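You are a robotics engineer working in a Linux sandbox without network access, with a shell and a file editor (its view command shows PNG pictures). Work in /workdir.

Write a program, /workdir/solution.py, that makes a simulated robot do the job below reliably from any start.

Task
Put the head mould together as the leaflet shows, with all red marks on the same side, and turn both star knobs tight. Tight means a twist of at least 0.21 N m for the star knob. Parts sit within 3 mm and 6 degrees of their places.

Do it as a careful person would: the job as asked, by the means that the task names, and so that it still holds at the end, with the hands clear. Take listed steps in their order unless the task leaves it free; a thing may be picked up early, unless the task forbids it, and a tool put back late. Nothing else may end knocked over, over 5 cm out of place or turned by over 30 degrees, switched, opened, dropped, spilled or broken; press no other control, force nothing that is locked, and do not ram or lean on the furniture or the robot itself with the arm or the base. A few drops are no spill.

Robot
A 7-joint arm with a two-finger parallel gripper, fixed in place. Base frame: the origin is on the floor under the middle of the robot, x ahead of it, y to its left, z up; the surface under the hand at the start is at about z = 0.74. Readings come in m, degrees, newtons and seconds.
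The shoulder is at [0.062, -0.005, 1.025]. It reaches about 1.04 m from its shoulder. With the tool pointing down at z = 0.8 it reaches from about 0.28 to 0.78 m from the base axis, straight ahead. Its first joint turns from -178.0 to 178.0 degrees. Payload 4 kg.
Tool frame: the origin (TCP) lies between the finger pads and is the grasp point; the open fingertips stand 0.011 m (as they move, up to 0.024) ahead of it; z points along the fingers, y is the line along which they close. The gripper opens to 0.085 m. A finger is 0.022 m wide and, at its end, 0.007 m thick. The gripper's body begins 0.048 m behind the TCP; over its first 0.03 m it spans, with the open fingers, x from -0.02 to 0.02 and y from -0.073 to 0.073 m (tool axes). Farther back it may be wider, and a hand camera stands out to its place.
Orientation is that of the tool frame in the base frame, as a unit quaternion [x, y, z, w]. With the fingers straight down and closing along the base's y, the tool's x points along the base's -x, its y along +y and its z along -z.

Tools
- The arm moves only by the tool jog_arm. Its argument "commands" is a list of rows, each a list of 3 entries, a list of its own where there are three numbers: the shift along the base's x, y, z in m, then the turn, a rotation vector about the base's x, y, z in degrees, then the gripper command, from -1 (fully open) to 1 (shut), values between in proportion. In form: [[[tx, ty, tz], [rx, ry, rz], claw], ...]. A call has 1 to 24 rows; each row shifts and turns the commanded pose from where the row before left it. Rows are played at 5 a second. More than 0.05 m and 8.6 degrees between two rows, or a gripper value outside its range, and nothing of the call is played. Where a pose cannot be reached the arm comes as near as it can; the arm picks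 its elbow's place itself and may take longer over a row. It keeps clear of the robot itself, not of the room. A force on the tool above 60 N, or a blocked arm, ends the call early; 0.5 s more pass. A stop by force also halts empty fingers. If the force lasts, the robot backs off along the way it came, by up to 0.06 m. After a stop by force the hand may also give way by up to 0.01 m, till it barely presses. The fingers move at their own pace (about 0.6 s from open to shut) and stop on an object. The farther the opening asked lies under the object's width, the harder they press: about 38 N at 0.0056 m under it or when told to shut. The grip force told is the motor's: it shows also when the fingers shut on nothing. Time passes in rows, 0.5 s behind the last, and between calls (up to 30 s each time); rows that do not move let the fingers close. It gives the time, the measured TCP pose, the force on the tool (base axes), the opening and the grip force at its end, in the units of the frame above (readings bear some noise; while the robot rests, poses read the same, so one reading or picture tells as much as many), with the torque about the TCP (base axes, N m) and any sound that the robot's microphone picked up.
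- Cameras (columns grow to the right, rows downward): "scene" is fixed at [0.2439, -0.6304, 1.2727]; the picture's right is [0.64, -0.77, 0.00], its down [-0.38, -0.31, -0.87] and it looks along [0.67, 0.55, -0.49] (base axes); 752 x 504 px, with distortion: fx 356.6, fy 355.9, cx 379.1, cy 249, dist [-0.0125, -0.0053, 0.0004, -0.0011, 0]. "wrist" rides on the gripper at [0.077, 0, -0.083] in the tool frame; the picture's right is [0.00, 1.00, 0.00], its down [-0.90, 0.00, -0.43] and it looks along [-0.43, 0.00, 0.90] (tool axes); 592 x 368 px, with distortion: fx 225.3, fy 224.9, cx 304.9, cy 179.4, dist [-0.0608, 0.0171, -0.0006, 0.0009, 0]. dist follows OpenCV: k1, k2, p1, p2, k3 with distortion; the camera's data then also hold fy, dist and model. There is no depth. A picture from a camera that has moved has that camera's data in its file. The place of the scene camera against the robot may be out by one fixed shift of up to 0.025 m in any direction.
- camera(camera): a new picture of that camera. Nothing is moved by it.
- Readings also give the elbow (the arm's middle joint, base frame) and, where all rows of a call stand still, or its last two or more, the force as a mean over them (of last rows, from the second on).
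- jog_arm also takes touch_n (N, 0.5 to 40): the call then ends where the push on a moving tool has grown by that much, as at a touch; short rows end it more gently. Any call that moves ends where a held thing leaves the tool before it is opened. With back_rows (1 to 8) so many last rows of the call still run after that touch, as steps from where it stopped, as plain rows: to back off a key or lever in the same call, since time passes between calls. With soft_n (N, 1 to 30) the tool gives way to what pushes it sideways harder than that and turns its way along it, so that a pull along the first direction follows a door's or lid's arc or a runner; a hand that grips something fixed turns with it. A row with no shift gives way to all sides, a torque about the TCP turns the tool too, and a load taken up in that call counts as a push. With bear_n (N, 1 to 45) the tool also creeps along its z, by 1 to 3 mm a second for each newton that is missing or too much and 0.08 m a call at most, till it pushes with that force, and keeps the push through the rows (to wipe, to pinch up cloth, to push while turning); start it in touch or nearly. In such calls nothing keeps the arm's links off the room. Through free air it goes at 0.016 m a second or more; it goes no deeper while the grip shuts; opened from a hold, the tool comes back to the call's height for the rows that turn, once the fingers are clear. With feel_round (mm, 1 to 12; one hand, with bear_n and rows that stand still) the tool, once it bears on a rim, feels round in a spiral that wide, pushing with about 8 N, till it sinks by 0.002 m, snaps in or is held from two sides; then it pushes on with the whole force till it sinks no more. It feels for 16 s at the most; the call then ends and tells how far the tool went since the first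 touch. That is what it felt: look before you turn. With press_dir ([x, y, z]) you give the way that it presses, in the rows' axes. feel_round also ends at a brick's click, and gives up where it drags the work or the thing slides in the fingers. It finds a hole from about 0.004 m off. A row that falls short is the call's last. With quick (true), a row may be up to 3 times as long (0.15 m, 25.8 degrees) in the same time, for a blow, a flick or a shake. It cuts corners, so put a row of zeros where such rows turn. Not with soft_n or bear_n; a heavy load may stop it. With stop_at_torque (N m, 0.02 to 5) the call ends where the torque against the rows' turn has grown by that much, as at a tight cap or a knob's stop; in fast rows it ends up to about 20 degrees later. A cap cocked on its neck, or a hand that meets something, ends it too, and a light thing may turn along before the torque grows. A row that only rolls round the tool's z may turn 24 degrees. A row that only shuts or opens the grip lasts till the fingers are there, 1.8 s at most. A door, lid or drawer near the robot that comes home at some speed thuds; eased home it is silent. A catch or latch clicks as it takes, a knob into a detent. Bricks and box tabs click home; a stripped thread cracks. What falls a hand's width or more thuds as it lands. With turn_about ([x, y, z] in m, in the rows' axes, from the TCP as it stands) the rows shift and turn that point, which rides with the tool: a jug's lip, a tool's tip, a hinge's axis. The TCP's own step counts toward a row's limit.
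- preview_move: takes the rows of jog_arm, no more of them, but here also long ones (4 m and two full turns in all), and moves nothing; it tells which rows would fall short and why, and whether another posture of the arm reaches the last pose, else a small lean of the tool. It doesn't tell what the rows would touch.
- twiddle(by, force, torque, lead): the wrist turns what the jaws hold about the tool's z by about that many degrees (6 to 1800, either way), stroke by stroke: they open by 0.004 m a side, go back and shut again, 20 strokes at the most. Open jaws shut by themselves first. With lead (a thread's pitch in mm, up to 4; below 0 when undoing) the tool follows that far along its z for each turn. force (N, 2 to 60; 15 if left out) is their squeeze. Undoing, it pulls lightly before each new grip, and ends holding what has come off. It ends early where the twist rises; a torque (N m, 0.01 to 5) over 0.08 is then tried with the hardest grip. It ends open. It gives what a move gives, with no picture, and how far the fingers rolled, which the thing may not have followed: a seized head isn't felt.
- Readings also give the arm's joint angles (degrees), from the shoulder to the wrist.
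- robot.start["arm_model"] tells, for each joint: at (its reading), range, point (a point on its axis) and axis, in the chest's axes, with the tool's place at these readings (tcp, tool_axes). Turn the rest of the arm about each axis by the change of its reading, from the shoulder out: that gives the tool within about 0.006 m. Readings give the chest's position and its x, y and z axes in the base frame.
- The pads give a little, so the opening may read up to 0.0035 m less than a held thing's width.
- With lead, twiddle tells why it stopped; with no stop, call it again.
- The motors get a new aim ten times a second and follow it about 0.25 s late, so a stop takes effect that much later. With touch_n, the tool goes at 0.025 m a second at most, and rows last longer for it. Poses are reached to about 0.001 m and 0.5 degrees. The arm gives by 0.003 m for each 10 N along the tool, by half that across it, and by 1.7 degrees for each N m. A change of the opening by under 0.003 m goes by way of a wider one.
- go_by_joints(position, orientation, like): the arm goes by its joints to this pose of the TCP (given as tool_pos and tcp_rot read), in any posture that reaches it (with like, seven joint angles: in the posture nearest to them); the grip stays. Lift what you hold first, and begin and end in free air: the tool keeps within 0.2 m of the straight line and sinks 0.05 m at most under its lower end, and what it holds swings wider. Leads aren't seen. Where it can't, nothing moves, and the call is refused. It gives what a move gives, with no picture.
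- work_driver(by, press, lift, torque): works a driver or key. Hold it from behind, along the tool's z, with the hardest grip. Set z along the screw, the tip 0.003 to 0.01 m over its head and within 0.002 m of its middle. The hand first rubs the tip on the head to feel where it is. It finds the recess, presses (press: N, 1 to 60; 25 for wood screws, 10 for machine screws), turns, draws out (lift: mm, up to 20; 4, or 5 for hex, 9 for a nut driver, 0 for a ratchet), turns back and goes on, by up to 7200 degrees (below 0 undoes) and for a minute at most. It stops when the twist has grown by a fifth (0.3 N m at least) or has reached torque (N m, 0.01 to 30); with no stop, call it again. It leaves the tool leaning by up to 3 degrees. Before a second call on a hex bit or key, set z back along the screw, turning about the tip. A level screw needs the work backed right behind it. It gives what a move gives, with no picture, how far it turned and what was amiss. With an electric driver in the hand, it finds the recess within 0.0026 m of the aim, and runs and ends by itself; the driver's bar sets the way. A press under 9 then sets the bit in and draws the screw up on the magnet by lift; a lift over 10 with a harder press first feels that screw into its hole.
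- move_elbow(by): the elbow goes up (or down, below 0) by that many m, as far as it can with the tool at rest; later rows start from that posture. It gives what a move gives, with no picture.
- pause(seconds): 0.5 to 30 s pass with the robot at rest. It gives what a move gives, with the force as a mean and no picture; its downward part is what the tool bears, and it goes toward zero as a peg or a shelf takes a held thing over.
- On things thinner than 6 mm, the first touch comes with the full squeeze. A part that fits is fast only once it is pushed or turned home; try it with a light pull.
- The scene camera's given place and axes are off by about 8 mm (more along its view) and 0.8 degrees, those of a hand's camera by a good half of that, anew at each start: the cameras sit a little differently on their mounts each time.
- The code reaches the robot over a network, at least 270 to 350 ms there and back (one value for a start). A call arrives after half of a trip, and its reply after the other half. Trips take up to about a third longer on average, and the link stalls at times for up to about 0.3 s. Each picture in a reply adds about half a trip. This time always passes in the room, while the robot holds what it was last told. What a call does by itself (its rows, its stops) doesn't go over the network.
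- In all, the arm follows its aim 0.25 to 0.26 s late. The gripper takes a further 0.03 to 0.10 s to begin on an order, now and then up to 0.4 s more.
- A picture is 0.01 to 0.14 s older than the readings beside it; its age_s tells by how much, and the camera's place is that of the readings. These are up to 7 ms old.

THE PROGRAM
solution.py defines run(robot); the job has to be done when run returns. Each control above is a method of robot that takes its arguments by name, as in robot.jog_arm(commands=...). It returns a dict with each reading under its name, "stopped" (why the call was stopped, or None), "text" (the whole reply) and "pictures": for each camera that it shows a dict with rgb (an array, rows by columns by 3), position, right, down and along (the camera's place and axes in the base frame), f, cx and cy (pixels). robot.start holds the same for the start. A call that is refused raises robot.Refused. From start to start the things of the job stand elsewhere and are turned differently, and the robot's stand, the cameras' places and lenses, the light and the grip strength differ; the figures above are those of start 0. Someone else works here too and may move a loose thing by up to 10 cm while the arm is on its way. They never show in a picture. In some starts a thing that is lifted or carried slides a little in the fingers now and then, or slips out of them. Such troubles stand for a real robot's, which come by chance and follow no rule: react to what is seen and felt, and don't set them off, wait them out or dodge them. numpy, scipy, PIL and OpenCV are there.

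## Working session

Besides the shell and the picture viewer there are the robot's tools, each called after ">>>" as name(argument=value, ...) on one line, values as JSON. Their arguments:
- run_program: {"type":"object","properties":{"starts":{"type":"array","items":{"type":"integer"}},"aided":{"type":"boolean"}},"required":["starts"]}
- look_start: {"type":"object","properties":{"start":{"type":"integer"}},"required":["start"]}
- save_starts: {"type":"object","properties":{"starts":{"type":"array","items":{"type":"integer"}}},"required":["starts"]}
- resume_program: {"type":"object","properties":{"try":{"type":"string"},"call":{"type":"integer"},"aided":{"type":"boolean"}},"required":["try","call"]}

Start 0 reads:
t: 0.0
tool_pos: [0.3893, 0.2446, 1.078]
tcp_rot: [0.0, 1.0, 0.0, 0.0]
contact_force: [0.5, -0.3, -0.9]
torque: [0.01, 0.0, 0.0]
finger_gap: 0.0854
finger_force: 0.1
joint angles: [21.5, 14.9, -19.8, 84.3, 5.0, 81.8, 138.5]
elbow: [0.1577, 0.0318, 1.4342]
chest position: [0.0001, -0.0001, 1.0247]
chest axes: [[1.0, -0.0002, 0.0], [0.0002, 1.0, 0.0], [0.0, 0.0, 1.0]]
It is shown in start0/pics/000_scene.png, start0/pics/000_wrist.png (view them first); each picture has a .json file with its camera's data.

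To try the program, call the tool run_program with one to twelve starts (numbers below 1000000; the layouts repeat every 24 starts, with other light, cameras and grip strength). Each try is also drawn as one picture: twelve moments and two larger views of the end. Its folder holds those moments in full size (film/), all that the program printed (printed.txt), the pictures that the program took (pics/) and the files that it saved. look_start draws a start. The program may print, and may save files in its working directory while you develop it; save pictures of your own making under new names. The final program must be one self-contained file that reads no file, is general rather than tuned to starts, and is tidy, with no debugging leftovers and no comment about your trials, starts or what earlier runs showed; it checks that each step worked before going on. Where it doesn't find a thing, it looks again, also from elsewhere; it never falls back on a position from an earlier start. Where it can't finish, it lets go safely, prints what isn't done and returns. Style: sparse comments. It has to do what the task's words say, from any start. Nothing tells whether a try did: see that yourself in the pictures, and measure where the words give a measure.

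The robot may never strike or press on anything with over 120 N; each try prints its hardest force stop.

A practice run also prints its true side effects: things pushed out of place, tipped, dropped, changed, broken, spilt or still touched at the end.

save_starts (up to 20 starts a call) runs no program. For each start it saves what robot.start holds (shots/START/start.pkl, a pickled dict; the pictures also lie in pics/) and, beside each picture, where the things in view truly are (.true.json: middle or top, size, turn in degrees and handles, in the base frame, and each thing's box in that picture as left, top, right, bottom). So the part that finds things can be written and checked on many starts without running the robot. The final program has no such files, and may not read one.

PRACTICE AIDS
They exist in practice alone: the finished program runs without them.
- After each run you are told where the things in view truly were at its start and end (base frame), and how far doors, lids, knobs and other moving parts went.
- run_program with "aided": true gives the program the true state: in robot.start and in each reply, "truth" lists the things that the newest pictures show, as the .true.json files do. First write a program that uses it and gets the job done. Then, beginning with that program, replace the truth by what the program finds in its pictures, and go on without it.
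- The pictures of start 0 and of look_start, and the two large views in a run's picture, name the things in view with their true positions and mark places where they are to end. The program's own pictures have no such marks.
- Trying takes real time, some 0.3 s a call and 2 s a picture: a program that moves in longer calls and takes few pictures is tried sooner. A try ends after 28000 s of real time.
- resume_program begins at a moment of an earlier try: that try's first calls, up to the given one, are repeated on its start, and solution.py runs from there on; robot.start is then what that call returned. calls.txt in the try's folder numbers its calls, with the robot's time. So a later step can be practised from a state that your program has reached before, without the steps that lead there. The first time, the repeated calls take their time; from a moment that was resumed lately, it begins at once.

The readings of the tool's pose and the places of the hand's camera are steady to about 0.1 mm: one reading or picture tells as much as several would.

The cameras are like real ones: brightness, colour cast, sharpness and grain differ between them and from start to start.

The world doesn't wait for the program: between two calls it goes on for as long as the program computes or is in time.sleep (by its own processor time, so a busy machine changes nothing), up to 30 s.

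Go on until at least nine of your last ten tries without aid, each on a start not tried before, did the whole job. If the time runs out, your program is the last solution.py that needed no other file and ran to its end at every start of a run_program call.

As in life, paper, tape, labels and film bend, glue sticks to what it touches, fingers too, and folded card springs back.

```bash
cd /workdir; ls -laR . | head -50; cat start0/pics/*.json; nproc; free -g; python3 -V; pip list 2>/dev/null
```

```text
.:
total 16
drwxr-xr-x  4 agent agent 4096 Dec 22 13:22 .
drwxr-xr-x 22 root  root  4096 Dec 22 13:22 ..
drwxr-xr-x  2 agent agent 4096 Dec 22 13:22 pics
drwxr-xr-x  3 agent agent 4096 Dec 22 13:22 start0

./pics:
total 8
drwxr-xr-x 2 agent agent 4096 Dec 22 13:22 .
drwxr-xr-x 4 agent agent 4096 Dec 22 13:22 ..

./start0:
total 12
drwxr-xr-x 3 agent agent 4096 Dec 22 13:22 .
drwxr-xr-x 4 agent agent 4096 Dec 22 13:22 ..
drwxr-xr-x 2 agent agent 4096 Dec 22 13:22 pics

./start0/pics:
total 744
drwxr-xr-x 2 agent agent   4096 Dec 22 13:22 .
drwxr-xr-x 3 agent agent   4096 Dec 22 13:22 ..
-rw-r--r-- 1 agent agent    278 Jan  1  1970 000_scene.json
-rw-r--r-- 1 agent agent 460059 Jan  1  1970 000_scene.png
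-rw-r--r-- 1 agent agent    273 Jan  1  1970 000_wrist.json
-rw-r--r-- 1 agent agent 279319 Jan  1  1970 000_wrist.png
{"position": [0.2439, -0.6304, 1.2727], "right": [0.6357, -0.772, 0.0], "down": [-0.3772, -0.3106, -0.8725], "along": [0.6735, 0.5546, -0.4887], "f": 356.6, "cx": 379.1, "cy": 249.0, "fy": 355.9, "dist": [-0.0125, -0.0053, 0.0004, -0.0011, 0], "model": "radial", "age_s": 0.039}{"position": [0.3128, 0.2447, 1.1615], "right": [0.0002, 1.0, 0.001], "down": [0.9029, -0.0006, 0.4298], "along": [0.4298, 0.0008, -0.9029], "f": 225.3, "cx": 304.9, "cy": 179.4, "fy": 224.9, "dist": [-0.0608, 0.0171, -0.0006, 0.0009, 0], "model": "radial", "age_s": 0.029}2
               total        used        free      shared  buff/cache   available
Mem:               3           0           3           0           0           3
Swap:              0           0           0
Python 3.13.15
```

View /workdir/start0/pics/000_scene.png

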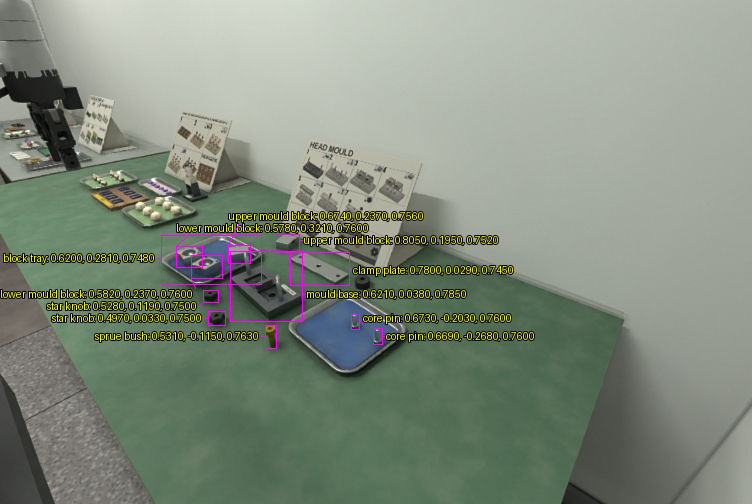

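View /workdir/start0/pics/000_wrist.png

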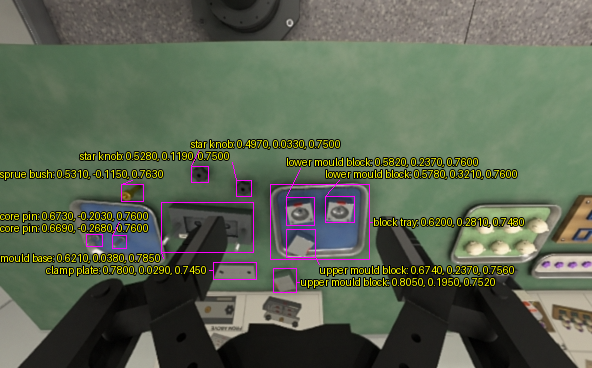

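>>> save_starts(starts=[0,1,2,3,4,5,6,7,8,9,10,11,12,13,14,15,16,17,18,19])

```text
shots/0: start.pkl, pics/000_scene.true.json, pics/000_wrist.true.json
shots/1: start.pkl, pics/000_scene.true.json, pics/000_wrist.true.json
shots/2: start.pkl, pics/000_scene.true.json, pics/000_wrist.true.json
shots/3: start.pkl, pics/000_scene.true.json, pics/000_wrist.true.json
shots/4: start.pkl, pics/000_scene.true.json, pics/000_wrist.true.json
shots/5: start.pkl, pics/000_scene.true.json, pics/000_wrist.true.json
shots/6: start.pkl, pics/000_scene.true.json, pics/000_wrist.true.json
shots/7: start.pkl, pics/000_scene.true.json, pics/000_wrist.true.json
shots/8: start.pkl, pics/000_scene.true.json, pics/000_wrist.true.json
shots/9: start.pkl, pics/000_scene.true.json, pics/000_wrist.true.json
shots/10: start.pkl, pics/000_scene.true.json, pics/000_wrist.true.json
shots/11: start.pkl, pics/000_scene.true.json, pics/000_wrist.true.json
shots/12: start.pkl, pics/000_scene.true.json, pics/000_wrist.true.json
shots/13: start.pkl, pics/000_scene.true.json, pics/000_wrist.true.json
shots/14: start.pkl, pics/000_scene.true.json, pics/000_wrist.true.json
shots/15: start.pkl, pics/000_scene.true.json, pics/000_wrist.true.json
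shots/16: start.pkl, pics/000_scene.true.json, pics/000_wrist.true.json
shots/17: start.pkl, pics/000_scene.true.json, pics/000_wrist.true.json
shots/18: start.pkl, pics/000_scene.true.json, pics/000_wrist.true.json
shots/19: start.pkl, pics/000_scene.true.json, pics/000_wrist.true.json
```

>>> save_starts(starts=[20,21,22,23,24,25,48,49])

```text
shots/20: start.pkl, pics/000_scene.true.json, pics/000_wrist.true.json
shots/21: start.pkl, pics/000_scene.true.json, pics/000_wrist.true.json
shots/22: start.pkl, pics/000_scene.true.json, pics/000_wrist.true.json
shots/23: start.pkl, pics/000_scene.true.json, pics/000_wrist.true.json
shots/24: start.pkl, pics/000_scene.true.json, pics/000_wrist.true.json
shots/25: start.pkl, pics/000_scene.true.json, pics/000_wrist.true.json
shots/48: start.pkl, pics/000_scene.true.json, pics/000_wrist.true.json
shots/49: start.pkl, pics/000_scene.true.json, pics/000_wrist.true.json
```

```bash
cd /workdir; python3 -c "
import json,pickle
for s in list(range(20)):
    d=pickle.load(open(f'shots/{s}/start.pkl','rb'))
    print('==',s,d['tool_pos'],d['tcp_rot'],d['joint angles'],d['chest position'],d['scene']['position'],d['scene']['along'],d['wrist']['f'],d['wrist']['rgb'].shape,d['scene']['f'])
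    seen={}
    for c in ['scene','wrist']:
        for t in json.load(open(f'shots/{s}/pics/000_{c}.true.json'))['things']:
            seen[(t['name'],tuple(t['centre']))]=t
    for k in sorted(seen):
        t=seen[k]
        print('   ',t['name'],t['centre'],t['size'],t['yaw'],t['tilt'],t['foot_top_z'], {a:b for a,b in t.items() if a not in ('name','centre','size','yaw','tilt','foot_top_z','box')} or '')
" | head -120
python3 -c "
import cv2,numpy as np
ims=[cv2.imread(f'/workdir/shots/{s}/pics/000_scene.png') for s in range(6)]
cv2.imwrite('/tmp/a.png',np.vstack([np.hstack(ims[i:i+2]) for i in (0,2,4)]))
"
```

```text
Traceback (most recent call last):
  File "<string>", line 5, in <module>
    print('==',s,d['tool_pos'],d['tcp_rot'],d['joint angles'],d['chest position'],d['scene']['position'],d['scene']['along'],d['wrist']['f'],d['wrist']['rgb'].shape,d['scene']['f'])
                                                                                  ~^^^^^^^^^
KeyError: 'scene'
```

View /tmp/a.png

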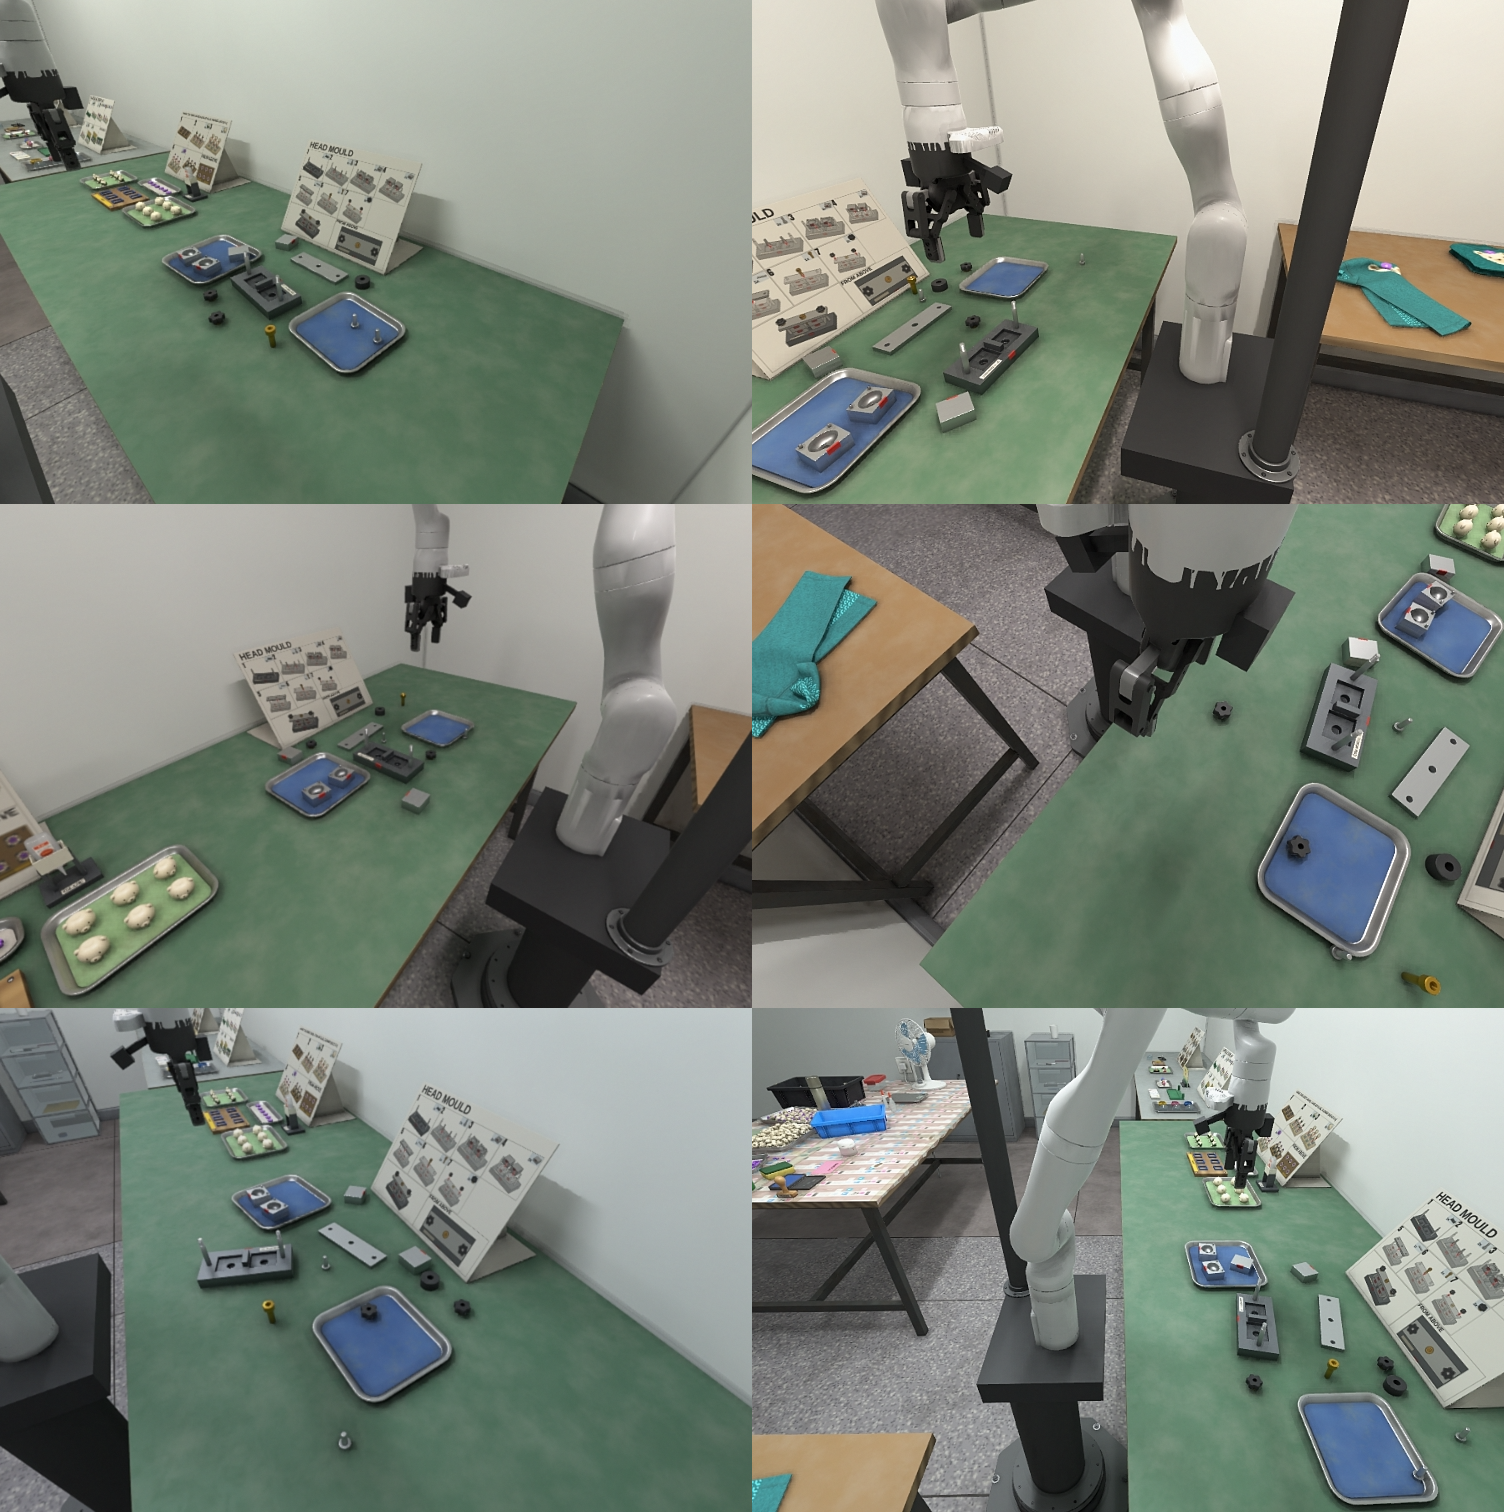

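```bash
cd /workdir; cat > lst.py <<'E'
import json,pickle,sys
def things(s):
    seen={}
    for c in ['scene','wrist']:
        for t in json.load(open(f'shots/{s}/pics/000_{c}.true.json'))['things']:
            seen[(t['name'],tuple(t['centre']))]=t
    return [seen[k] for k in sorted(seen)]
if __name__=='__main__':
  sizes=set()
  for s in list(range(26))+[48,49]:
    d=pickle.load(open(f'shots/{s}/start.pkl','rb'))
    p=d['pictures']
    print('==',s,d['tool_pos'],d['tcp_rot'],d['chest position'],p['wrist']['f'],p['wrist']['rgb'].shape)
    ab={'mould base':'B','core pin':'p','lower mould block':'L','upper mould block':'U','clamp plate':'C','sprue bush':'s','star knob':'k','block tray':'T'}
    print('  ',' '.join(f"{ab.get(t['name'],t['name'])}({t['centre'][0]*100:.0f},{t['centre'][1]*100:.0f},{t['yaw']:.0f}{',TILT%s'%t['tilt'] if t['tilt'] else ''})" for t in things(s)))
    for t in things(s): sizes.add((t['name'],tuple(t['size']),tuple(t['foot_top_z'])))
  for x in sorted(sizes):print(x)
E
python3 lst.py
```

```text
== 0 [0.3893, 0.2446, 1.078] [0.0, 1.0, 0.0, 0.0] [0.0001, -0.0001, 1.0247] 225.3 (368, 592, 3)
   T(62,28,-87) C(78,3,-90) p(67,-27,-140) p(67,-20,71) L(58,32,-95) L(58,24,-79) B(62,4,84) s(53,-12,-88) k(50,3,-21) k(53,12,128) U(67,24,151) U(80,20,19)
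== 1 [0.4264, 0.1716, 1.0365] [0.0, 1.0, 0.0, 0.0] [-0.0001, 0.0002, 1.025] 225.3 (368, 592, 3)
   T(62,30,-90) C(68,5,-93) p(45,-35,-131) p(75,-5,-74) L(58,26,-82) L(58,35,-98) B(46,9,-96) s(79,-7,-179) k(57,1,-11) k(74,-22,132) U(44,23,48) U(76,20,-21)
== 2 [0.4947, -0.0691, 1.0563] [0.0, 1.0, 0.0, 0.0] [0.0, -0.0001, 1.0246] 225.3 (368, 592, 3)
   T(62,20,-90) C(69,-4,-87) p(43,-23,-15) p(62,-6,-49) drilled block(75,-21,-90) L(58,16,-82) L(58,25,-98) B(53,3,-180) pin tray(52,-23,-94) s(72,-32,-43) k(46,-7,63) k(77,9,-77) U(38,12,94) U(77,17,-172)
== 3 [0.318, -0.3322, 0.9991] [0.0, 1.0, 0.0, 0.001] [0.0001, 0.0, 1.0248] 225.3 (368, 592, 3)
   C(69,-7,-102) p(62,-2,14) p(66,-40,100) L(57,22,-92) L(58,30,-108) B(52,-7,100) pin tray(61,-30,-90) s(76,-38,-105) k(35,-17,-77) k(56,-31,-54) U(50,8,-155) U(56,40,20)
== 4 [0.4372, 0.1429, 1.027] [0.0, 1.0, 0.0, 0.0] [0.0001, 0.0001, 1.0247] 225.3 (368, 592, 3)
   T(58,22,-78) C(66,-2,-73) p(47,-42,157) p(59,-7,-124) L(53,26,-86) L(55,17,-70) B(44,0,162) s(45,-16,-61) k(60,-23,-172) k(76,-30,-178) U(76,-14,98) U(76,15,48)
== 5 [0.4398, 0.1337, 1.074] [0.0, 1.0, 0.0, 0.0] [-0.0001, -0.0, 1.0248] 225.3 (368, 592, 3)
   T(49,25,-90) C(70,2,-110) p(69,-34,149) p(81,-27,50) L(45,21,-82) L(45,29,-98) B(51,1,-103) s(63,-13,69) k(47,-15,42) k(76,-11,1) U(54,24,-29) U(70,20,108)
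== 6 [0.4263, 0.1988, 1.0492] [0.0, 1.0, 0.0, 0.0] [0.0001, 0.0001, 1.0247] 225.3 (368, 592, 3)
   T(57,34,-80) C(73,11,-99) p(74,-3,93) p(84,3,115) L(52,38,-88) L(54,30,-72) B(54,8,-142) s(67,-2,21) k(45,-4,-138) k(56,-4,40) U(63,33,-81) U(82,18,-109)
== 7 [0.3568, -0.2898, 1.021] [0.0, 1.0, 0.0, 0.0] [-0.0001, 0.0002, 1.0248] 225.3 (368, 592, 3)
   C(67,-2,-83) p(49,-29,-91) p(74,-11,170) L(44,24,-65) L(49,17,-49) B(46,-4,163) pin tray(61,-30,-90) s(59,-6,-18) k(56,-15,85) k(63,-48,98) U(47,38,-39) U(76,2,24)
== 8 [0.452, 0.0841, 1.0309] [0.0, 1.0, 0.0, 0.0] [-0.0, -0.0001, 1.0248] 225.3 (368, 592, 3)
   T(62,30,-90) C(66,4,-85) p(57,-7,-75) p(63,15,85) L(40,16,-1) L(58,35,-98) B(49,5,-159) pin tray(61,-20,-90) s(78,4,180) k(64,-34,94) k(80,-23,-164) U(35,26,155) U(77,25,56)
== 9 [0.4502, -0.0931, 1.0726] [0.0, 1.0, 0.0, 0.0] [0.0, -0.0002, 1.0248] 225.3 (368, 592, 3)
   C(69,2,-96) p(61,-8,-16) p(77,1,-120) drilled block(75,-11,-90) L(46,19,-102) L(58,30,-82) B(54,5,162) pin tray(55,-23,-75) s(46,-8,-75) k(48,-19,112) k(50,-28,-154) U(59,39,-34) U(75,18,-61)
== 10 [0.3489, 0.2991, 1.05] [0.0, 1.0, 0.001, 0.0] [0.0003, 0.0001, 1.025] 225.3 (368, 592, 3)
   T(62,26,-90) C(67,2,-85) p(54,-8,-60) p(73,-6,66) L(58,21,-82) L(58,30,-98) B(51,6,16) s(73,1,8) k(69,-12,5) k(78,-30,143) U(41,17,96) U(76,30,178)
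== 11 [0.425, -0.1757, 1.07] [0.0, 1.0, 0.0, 0.0] [-0.0001, -0.0001, 1.0248] 225.3 (368, 592, 3)
   C(42,-61,-135) p(12,-55,93) p(30,-82,-139) L(57,-41,-136) L(64,-36,-152) B(38,-51,49) s(26,-57,147) k(5,-60,-169) k(38,-37,-17) U(39,-26,-83) U(52,-63,143)
== 12 [0.4174, 0.0336, 1.0875] [0.001, 1.0, 0.0, 0.0] [0.0, -0.0001, 1.0247] 225.3 (368, 592, 3)
   C(66,-1,-92) p(54,-30,138) p(90,-25,-135) L(63,21,-82) L(63,30,-98) B(43,8,68) s(50,-20,5) k(56,-7,-163) k(77,-30,64) U(49,24,27) U(79,5,124)
== 13 [0.4343, 0.0454, 1.0631] [0.0, 1.0, 0.0, 0.001] [0.0001, 0.0001, 1.0248] 225.3 (368, 592, 3)
   C(72,5,-91) p(51,-12,-125) p(59,-23,37) L(60,33,-96) L(60,25,-80) B(62,6,-94) s(78,9,-33) k(48,12,-67) k(64,-7,-172) U(62,46,-149) U(70,26,-52)
== 14 [0.3344, 0.3076, 1.0167] [0.0, 1.0, 0.0, 0.0] [0.0002, -0.0003, 1.0248] 225.3 (368, 592, 3)
   T(62,30,-87) C(68,7,-93) p(49,7,-12) p(62,-8,60) L(59,30,79) L(75,3,163) B(58,7,-88) s(74,-17,-76) k(56,-33,142) k(58,-19,79) U(68,34,93) U(77,24,-93)
== 15 [0.4388, 0.3204, 1.0687] [0.0, 1.0, 0.0, 0.0] [-0.0001, 0.0001, 1.0249] 225.3 (368, 592, 3)
   T(70,33,-74) C(68,2,-74) p(71,-13,28) p(83,-22,34) L(66,36,-82) L(68,28,-66) B(54,2,103) s(70,-19,70) k(52,-20,58) k(79,11,-160) U(50,16,19) U(59,26,-154)
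== 16 [0.3523, 0.2831, 1.0103] [0.0, 1.0, 0.0, 0.0] [0.0, 0.0001, 1.0248] 225.3 (368, 592, 3)
   T(65,31,-87) C(69,5,-90) p(62,-21,29) p(77,0,-90) L(61,35,-95) L(62,26,-79) B(58,6,-88) s(50,4,151) k(49,-9,136) k(68,-24,8) U(47,25,100) U(70,30,140)
== 17 [0.4228, 0.1804, 1.0922] [0.0, 1.0, 0.0, 0.0] [-0.0, 0.0001, 1.0248] 225.3 (368, 592, 3)
   T(65,30,-85) C(63,6,-112) p(63,-22,27) p(74,-20,171) L(61,34,-93) L(62,26,-77) B(46,4,-55) s(75,16,66) k(44,-23,-177) k(71,-35,9) U(53,20,83) U(69,35,-79)
== 18 [0.4604, 0.0574, 1.0834] [0.0, 1.0, 0.0, 0.0] [0.0, 0.0001, 1.0248] 225.3 (368, 592, 3)
   T(58,33,-113) C(73,4,-101) p(57,1,141) p(63,-7,70) L(53,30,-105) L(56,38,-121) B(52,10,179) s(66,10,-95) k(38,-17,33) k(43,-2,-127) U(61,30,-93) U(77,26,72)
== 19 [0.4318, 0.1583, 1.0351] [0.0, 1.0, 0.0, 0.0] [0.0002, -0.0, 1.0248] 225.3 (368, 592, 3)
   T(70,30,-92) C(76,6,-91) p(43,-15,145) p(55,-21,52) L(66,25,-84) L(66,34,-100) B(64,1,-98) s(80,-21,-90) k(45,-1,157) k(83,-38,-105) U(40,8,44) U(51,11,132)
== 20 [0.4952, -0.063, 1.02] [0.0, 1.0, 0.0, 0.001] [-0.0, -0.0002, 1.0247] 225.3 (368, 592, 3)
   C(74,0,-93) p(48,-22,-56) p(61,-28,141) drilled block(80,-16,-90) L(67,30,-90) L(68,21,-74) B(59,-3,-5) pin tray(66,-25,-90) s(65,-12,-162) k(42,-26,141) k(60,-43,70) U(45,8,119) U(81,2,176)
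== 21 [0.457, -0.0529, 1.087] [0.001, 1.0, 0.0, 0.001] [0.0, 0.0001, 1.0247] 225.3 (368, 592, 3)
   C(70,11,-86) p(53,-3,110) p(72,-1,-104) L(48,36,-87) L(49,28,-71) B(45,8,-168) pin tray(54,-23,-98) s(64,8,-33) k(51,-25,-161) k(73,-21,24) U(57,36,171) U(67,32,64)
== 22 [0.5368, -0.0842, 0.986] [-0.001, 1.0, 0.0, 0.0] [0.0001, 0.0001, 1.0248] 225.3 (368, 592, 3)
   C(72,5,-66) p(57,-20,3) p(68,-17,6) drilled block(75,-11,-90) leaflet(90,6,-90) L(57,32,-84) L(58,40,-100) B(53,11,-164) pin tray(61,-20,-90) s(50,-3,42) k(46,-21,-152) k(80,-18,86) U(65,31,-98) U(75,33,104)
== 23 [0.4539, -0.0731, 1.074] [0.0, 1.0, 0.0, 0.0] [-0.0001, 0.0001, 1.0248] 225.3 (368, 592, 3)
   C(68,6,-103) p(73,-24,91) p(76,-16,27) drilled block(75,-11,-90) L(34,23,84) L(60,29,-91) B(54,5,-63) pin tray(61,-20,-90) s(70,-7,-45) k(49,-12,-27) k(55,-15,77) U(70,30,-13) U(77,5,-53)
== 24 [0.4511, -0.3029, 1.0291] [0.0, 1.0, 0.0, 0.0] [0.0, 0.0001, 1.0247] 225.3 (368, 592, 3)
   C(78,3,-90) p(67,-27,-140) p(67,-20,71) L(58,32,-95) L(58,24,-79) B(62,4,84) pin tray(66,-20,-94) s(53,-12,-88) k(50,3,-21) k(53,12,128) U(67,24,151) U(80,20,19)
== 25 [0.4622, 0.286, 1.0287] [0.0, 1.0, 0.0, 0.0] [0.0, 0.0, 1.0247] 225.3 (368, 592, 3)
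   T(62,30,-90) C(68,5,-93) p(45,-35,-131) p(75,-5,-74) L(58,26,-82) L(58,35,-98) B(46,9,-96) s(79,-7,-179) k(57,1,-11) k(74,-22,132) U(44,23,48) U(76,20,-21)
== 48 [0.3, 0.3485, 0.9988] [0.0, 1.0, 0.0, 0.0] [0.0, 0.0001, 1.0248] 225.3 (368, 592, 3)
   T(62,28,-87) C(78,3,-90) p(67,-27,-140) p(67,-20,71) L(58,32,-95) L(58,24,-79) B(62,4,84) s(53,-12,-88) k(50,3,-21) k(53,12,128) U(67,24,151) U(80,20,19)
== 49 [0.3705, 0.2722, 0.9936] [0.0, 1.0, 0.0, 0.0] [-0.0, -0.0, 1.0248] 225.3 (368, 592, 3)
   T(62,30,-90) C(68,5,-93) p(45,-35,-131) p(75,-5,-74) L(58,26,-82) L(58,35,-98) B(46,9,-96) s(79,-7,-179) k(57,1,-11) k(74,-22,132) U(44,23,48) U(76,20,-21)
('block tray', (0.21, 0.2, 0.016), (0.74, 0.756))
('clamp plate', (0.176, 0.048, 0.01), (0.74, 0.75))
('core pin', (0.016, 0.016, 0.033), (0.74, 0.773))
('core pin', (0.016, 0.016, 0.033), (0.744, 0.777))
('drilled block', (0.038, 0.038, 0.02), (0.74, 0.76))
('leaflet', (0.42, 0.193, 0.265), (0.74, 1.005))
('lower mould block', (0.052, 0.046, 0.032), (0.74, 0.772))
('lower mould block', (0.052, 0.046, 0.032), (0.744, 0.776))
('mould base', (0.18, 0.084, 0.091), (0.74, 0.831))
('pin tray', (0.2, 0.18, 0.016), (0.74, 0.756))
('sprue bush', (0.02, 0.02, 0.047), (0.74, 0.787))
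('star knob', (0.032, 0.028, 0.02), (0.74, 0.759))
('star knob', (0.032, 0.028, 0.02), (0.74, 0.76))
('star knob', (0.032, 0.028, 0.02), (0.744, 0.763))
('upper mould block', (0.052, 0.046, 0.024), (0.74, 0.764))
('upper mould block', (0.052, 0.046, 0.024), (0.744, 0.768))
```

```bash
cd /workdir; python3 -c "
import cv2,numpy as np
for n,r in (('a',range(6,12)),('b',range(12,18)),('c',range(18,24))):
    ims=[cv2.imread(f'/workdir/shots/{s}/pics/000_scene.png') for s in r]
    cv2.imwrite(f'/tmp/{n}.png',np.vstack([np.hstack(ims[i:i+2]) for i in (0,2,4)]))
"
```

```text
(no output)
```

View /tmp/a.png

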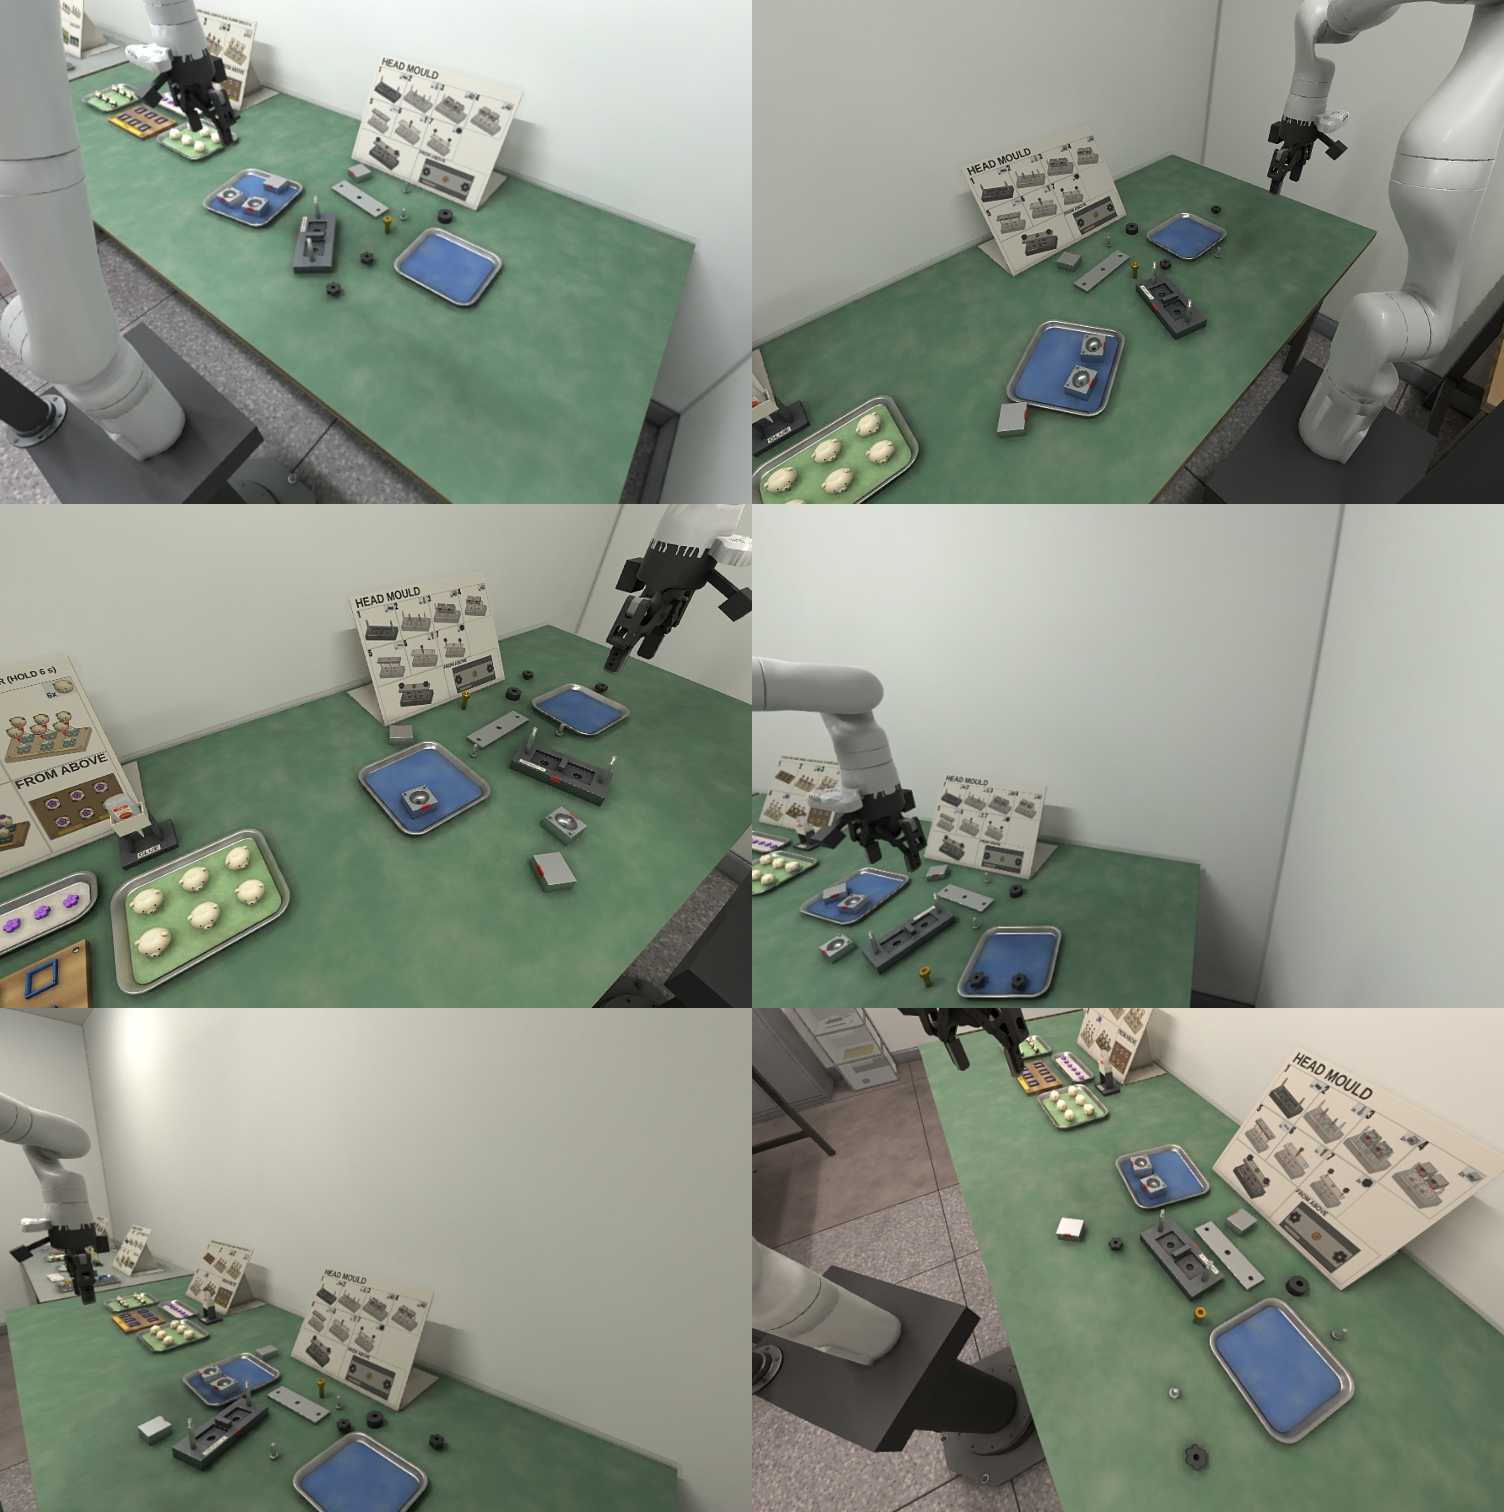

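>>> look_start(start=22)

```text
t: 0.0
tool_pos: [0.5368, -0.0842, 0.986]
tcp_rot: [-0.001, 1.0, 0.0, 0.0]
contact_force: [0.7, 0.2, 0.0]
torque: [0.0, 0.02, 0.0]
finger_gap: 0.0852
finger_force: 0.1
joint angles: [16.5, 30.3, 43.2, 84.3, -21.1, 73.7, -151.3]
elbow: [0.2697, 0.0559, 1.3838]
chest position: [0.0001, 0.0001, 1.0248]
chest axes: [[1.0, -0.0002, 0.0], [0.0002, 1.0, 0.0], [0.0, 0.0, 1.0]]
pictures: runs/003_start22/pics/000_scene.png, runs/003_start22/pics/000_wrist.png
```

View /workdir/runs/003_start22/pics/000_scene.png

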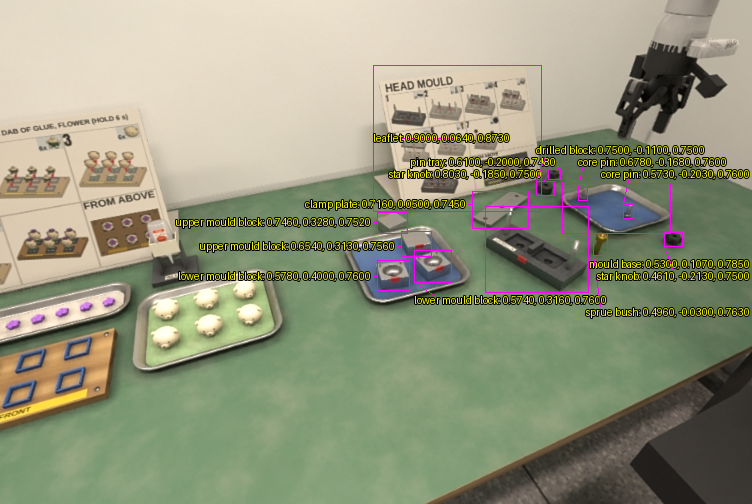

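View /workdir/shots/22/pics/000_wrist.png

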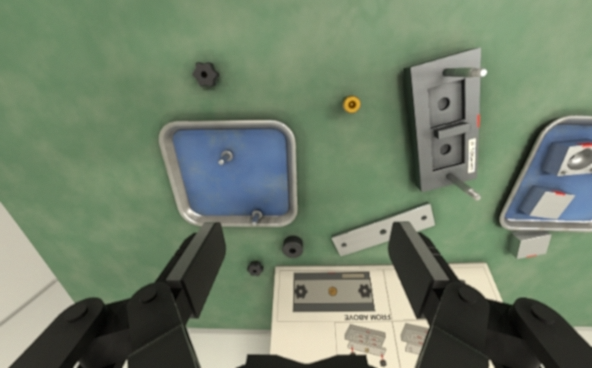

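```bash
cd /workdir; mkdir -p dev; cat > dev/mot0.py <<'E'
import numpy as np, cv2, pickle, os, sys, time
from scipy.spatial.transform import Rotation as Rot
CAM=np.array([0.077,0,-0.083]); CAM_AL=np.array([-0.43,0,0.903])
def down(yaw=0.,pitch=0.):
    return Rot.from_euler('z',yaw,degrees=True)*Rot.from_euler('y',180-pitch,degrees=True)
class Arm:
    def __init__(s,robot):
        s.r=robot; s.last=robot.start; s.sync(); s.g=-1.
    def sync(s):
        s.p=np.array(s.last['tool_pos']); s.R=Rot.from_quat(s.last['tcp_rot'])
    def go(s,p=None,R=None,g=None,step=0.04,turn=8.,**kw):
        p=s.p if p is None else np.array(p,float); R=s.R if R is None else R
        if g is not None: s.g=g
        d=p-s.p; rv=(R*s.R.inv()).as_rotvec(degrees=True)
        n=max(1,int(np.ceil(max(np.linalg.norm(d)/step,np.linalg.norm(rv)/turn))))
        rows=[[list(d/n),list(rv/n),s.g]]*n
        for i in range(0,n,24):
            s.last=s.r.jog_arm(commands=rows[i:i+24],**kw)
            if s.last['stopped']:
                print('stopped',s.last['stopped']); s.sync(); return s.last
        s.p=p; s.R=R
        return s.last
    def look(s,target,dist,yaw,pitch):
        R=down(yaw,pitch)
        p=np.array(target)-R.apply(CAM_AL)*dist-R.apply(CAM)
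        s.go(p,R)
        return s.r.camera(camera='wrist')
E
cat dev/mot0.py > solution.py; cat >> solution.py <<'E'
def run(robot):
    print(os.getcwd(), os.listdir('.'), os.cpu_count())
    print([k for k in dir(robot)])
    print(robot.start.keys()); print(robot.start.get('truth'))
    a=Arm(robot)
    r=a.go([0.55,0.06,1.0]); print(r.keys()); print(r['text']); print(r['pictures'].keys())
    r=a.look([0.87,0.064,0.88],0.27,0,38); print(r['text'])
    for z,x in ((0.94,0.90),(0.86,0.86),(0.80,0.83)):
        for y in (0.2,0.11,0.02,-0.07):
            a.look([x,y,z-0.02],0.155,0,38)
    a.go([0.6,0,1.0],down())
E
```

```text
(no output)
```

>>> run_program(starts=[22], aided=true)

```text
start 22: the program ran to its end; ended at 36 s after 28 calls; force stops 0; side effects: none; picture: runs/004_start22/film.png
truly, at the start (base frame, m): mould base middle [0.53, 0.107, 0.785], turned -164.0 degrees; core pin middle [0.573, -0.203, 0.76], turned 3.0 degrees; lower mould block middle [0.578, 0.4, 0.76], turned -100.0 degrees; upper mould block middle [0.746, 0.328, 0.752], turned 104.0 degrees; core pin middle [0.678, -0.168, 0.76], turned 6.0 degrees; lower mould block middle [0.574, 0.316, 0.76], turned -84.0 degrees; upper mould block middle [0.654, 0.313, 0.756], turned -98.0 degrees; clamp plate middle [0.716, 0.05, 0.745], turned -66.0 degrees; sprue bush middle [0.496, -0.03, 0.763], turned 42.0 degrees; star knob middle [0.803, -0.185, 0.75], turned 86.0 degrees; star knob middle [0.461, -0.213, 0.75], turned -152.0 degrees; pin tray middle [0.61, -0.2, 0.748], turned -90.0 degrees; drilled block middle [0.75, -0.11, 0.75], turned -90.0 degrees; leaflet middle [0.9, 0.064, 0.873], turned -90.0 degrees
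truly, at the end (base frame, m): mould base middle [0.53, 0.107, 0.785], turned -164.0 degrees; core pin middle [0.573, -0.203, 0.76], turned 3.0 degrees; lower mould block middle [0.578, 0.4, 0.76], turned -100.0 degrees; upper mould block middle [0.746, 0.328, 0.752], turned 104.0 degrees; core pin middle [0.678, -0.168, 0.76], turned 6.0 degrees; lower mould block middle [0.574, 0.316, 0.76], turned -84.0 degrees; upper mould block middle [0.654, 0.313, 0.756], turned -98.0 degrees; clamp plate middle [0.716, 0.05, 0.745], turned -66.0 degrees; sprue bush middle [0.496, -0.03, 0.763], turned 42.0 degrees; star knob middle [0.803, -0.185, 0.75], turned 86.0 degrees; star knob middle [0.461, -0.213, 0.75], turned -152.0 degrees; drilled block middle [0.75, -0.11, 0.75], turned -90.0 degrees; pin tray middle [0.61, -0.2, 0.748], turned -90.0 degrees; leaflet middle [0.9, 0.064, 0.873], turned -90.0 degrees; block tray middle [0.616, 0.357, 0.748], turned -92.0 degrees
: [0.573, -0.203, 0.76], 'size': [0.016, 0.016, 0.033], 'yaw': 3.0, 'tilt': 0, 'foot_top_z': [0.744, 0.777]}, {'name': 'lower mould block', 'centre': [0.578, 0.4, 0.76], 'size': [0.052, 0.046, 0.032], 'yaw': -100.0, 'tilt': 0, 'foot_top_z': [0.744, 0.776]}, {'name': 'upper mould block', 'centre': [0.746, 0.328, 0.752], 'size': [0.052, 0.046, 0.024], 'yaw': 104.0, 'tilt': 0, 'foot_top_z': [0.74, 0.764]}, {'name': 'core pin', 'centre': [0.678, -0.168, 0.76], 'size': [0.016, 0.016, 0.033], 'yaw': 6.0, 'tilt': 0, 'foot_top_z': [0.744, 0.777]}, {'name': 'lower mould block', 'centre': [0.574, 0.316, 0.76], 'size': [0.052, 0.046, 0.032], 'yaw': -84.0, 'tilt': 0, 'foot_top_z': [0.744, 0.776]}, {'name': 'upper mould block', 'centre': [0.654, 0.313, 0.756], 'size': [0.052, 0.046, 0.024], 'yaw': -98.0, 'tilt': 0, 'foot_top_z':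 [0.744, 0.768]}, {'name': 'clamp plate', 'centre': [0.716, 0.05, 0.745], 'size': [0.176, 0.048, 0.01], 'yaw': -66.0, 'tilt': 0, 'foot_top_z': [0.74, 0.75]}, {'name': 'sprue bush', 'centre': [0.496, -0.03, 0.763], 'size': [0.02, 0.02, 0.047], 'yaw': 42.0, 'tilt': 0, 'foot_top_z': [0.74, 0.787]}, {'name': 'star knob', 'centre': [0.803, -0.185, 0.75], 'size': [0.032, 0.028, 0.02], 'yaw': 86.0, 'tilt': 0, 'foot_top_z': [0.74, 0.759]}, {'name': 'star knob', 'centre': [0.461, -0.213, 0.75], 'size': [0.032, 0.028, 0.02], 'yaw': -152.0, 'tilt': 0, 'foot_top_z': [0.74, 0.759]}, {'name': 'pin tray', 'centre': [0.61, -0.2, 0.748], 'size': [0.2, 0.18, 0.016], 'yaw': -90.0, 'tilt': 0, 'foot_top_z': [0.74, 0.756]}, {'name': 'drilled block', 'centre': [0.75, -0.11, 0.75], 'size': [0.038, 0.038, 0.02], 'yaw': -90.0, 'tilt': 0, 'foot_top_z': [0.74, 0.76]}, {'name': 'leaflet', 'centre': [0.9, 0.064, 0.873], 'size': [0.42, 0.193, 0.265], 'yaw': -90.0, 'tilt': 0, 'foot_top_z': [0.74, 1.005]}]
dict_keys(['stopped', 'text', 't', 'tool_pos', 'tcp_rot', 'contact_force', 'torque', 'finger_gap', 'finger_force', 'joint angles', 'elbow', "joints allow a turn about the tool's z of", 'chest position', 'chest axes', 'truth', 'pictures'])
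t: 1.5
tool_pos: [0.5487, 0.0595, 1.0016]
tcp_rot: [0.0, 1.0, -0.003, 0.0]
contact_force: [-0.7, 0.3, 0.5]
torque: [0.04, 0.0, 0.04]
finger_gap: 0.0852
finger_force: 0.0
joint angles: [32.7, 30.6, 42.7, 80.5, -20.5, 76.8, -169.3]
elbow: [0.2494, 0.1136, 1.3863]
joints allow a turn about the tool's z of: [40.0, -360.0]
chest position: [0.0001, 0.0001, 1.0248]
chest axes: [[1.0, 0.0, 0.0], [0.0, 1.0, 0.0], [0.0, 0.0, 1.0]]
dict_keys([])
taken
```

```bash
cd /workdir/runs/004_start22; ls -R . | head -80; head -c 900 printed.txt; cat calls.txt | head -10
```

```text
.:
calls.txt
film
film.png
pics
printed.txt
solution.py

./film:
00_0s.png
01_6s.png
02_6s.png
03_12s.png
04_12s.png
05_18s.png
06_18s.png
07_25s.png
08_25s.png
09_32s.png
10_32s.png
11_36s.png

./pics:
000_scene.json
000_scene.png
000_wrist.json
000_wrist.png
003_wrist.json
003_wrist.png
006_wrist.json
006_wrist.png
008_wrist.json
008_wrist.png
010_wrist.json
010_wrist.png
013_wrist.json
013_wrist.png
015_wrist.json
015_wrist.png
018_wrist.json
018_wrist.png
020_wrist.json
020_wrist.png
022_wrist.json
022_wrist.png
025_wrist.json
025_wrist.png
027_wrist.json
027_wrist.png
029_wrist.json
029_wrist.png
032_wrist.json
032_wrist.png
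/workdir/runs/004_start22 ['.link', 'solution.py', 'printed.txt', 'pics'] 2
['Refused', '__class__', '__delattr__', '__dict__', '__dir__', '__doc__', '__eq__', '__firstlineno__', '__format__', '__ge__', '__getattr__', '__getattribute__', '__getstate__', '__gt__', '__hash__', '__init__', '__init_subclass__', '__le__', '__lt__', '__module__', '__ne__', '__new__', '__reduce__', '__reduce_ex__', '__repr__', '__setattr__', '__sizeof__', '__static_attributes__', '__str__', '__subclasshook__', '__weakref__', '_answer', '_n', 'start']
dict_keys(['stopped', 'text', 't', 'tool_pos', 'tcp_rot', 'contact_force', 'torque', 'finger_gap', 'finger_force', 'joint angles', 'elbow', 'chest position', 'chest axes', 'truth', 'pictures', 'arm_model'])
[{'name': 'mould base', 'centre': [0.53, 0.107, 0.785], 'size': [0.18, 0.084, 0.091], 'yaw': -164.0, 'tilt': 0, 'foot_top_z': [0.74, 0.831]}, {'name': 'core pin1 1.5 s jog_arm
2 3.5 s jog_arm
3 3.9 s camera
4 6.3 s jog_arm
5 6.7 s camera
6 8.3 s jog_arm
7 8.7 s camera
8 10.3 s jog_arm
9 10.7 s camera
10 12.5 s jog_arm
```

```bash
cd /workdir; cat > dev/mont.py <<'E'
import cv2,sys,numpy as np,os
def mont(files,out,cols=2,scale=1.,rot=True,crop=None):
    ims=[]
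    for f in files:
        im=cv2.imread(f) if isinstance(f,str) else f
        if crop: im=im[crop[1]:crop[3],crop[0]:crop[2]]
        if rot: im=im[::-1,::-1]
        im=cv2.resize(im,None,fx=scale,fy=scale,interpolation=cv2.INTER_CUBIC if scale>1 else cv2.INTER_AREA)
        if isinstance(f,str): cv2.putText(im,os.path.basename(f)[:12],(3,14),0,0.5,(0,255,255),1)
        ims.append(im)
    h=max(i.shape[0] for i in ims);w=max(i.shape[1] for i in ims)
    ims=[np.pad(i,((0,h-i.shape[0]),(0,w-i.shape[1]),(0,0))) for i in ims]
    while len(ims)%cols: ims.append(ims[0]*0)
    cv2.imwrite(out,np.vstack([np.hstack(ims[i:i+cols]) for i in range(0,len(ims),cols)]))
if __name__=='__main__':
    import argparse
    p=argparse.ArgumentParser();p.add_argument('f',nargs='+');p.add_argument('-o',default='/tmp/a.png');p.add_argument('-c',type=int,default=2);p.add_argument('-s',type=float,default=1);p.add_argument('-n',action='store_true');p.add_argument('--crop',type=int,nargs=4)
    a=p.parse_args();mont(a.f,a.o,a.c,a.s,not a.n,a.crop)
E
cd runs/004_start22/pics; python3 ../../../dev/mont.py 003_wrist.png -c 1 -s 2.6; python3 ../../../dev/mont.py 006_wrist.png 010_wrist.png 013_wrist.png 015_wrist.png 020_wrist.png 025_wrist.png  -c 2 -s 1.5 -o /tmp/b.png
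```

```text
(no output)
```

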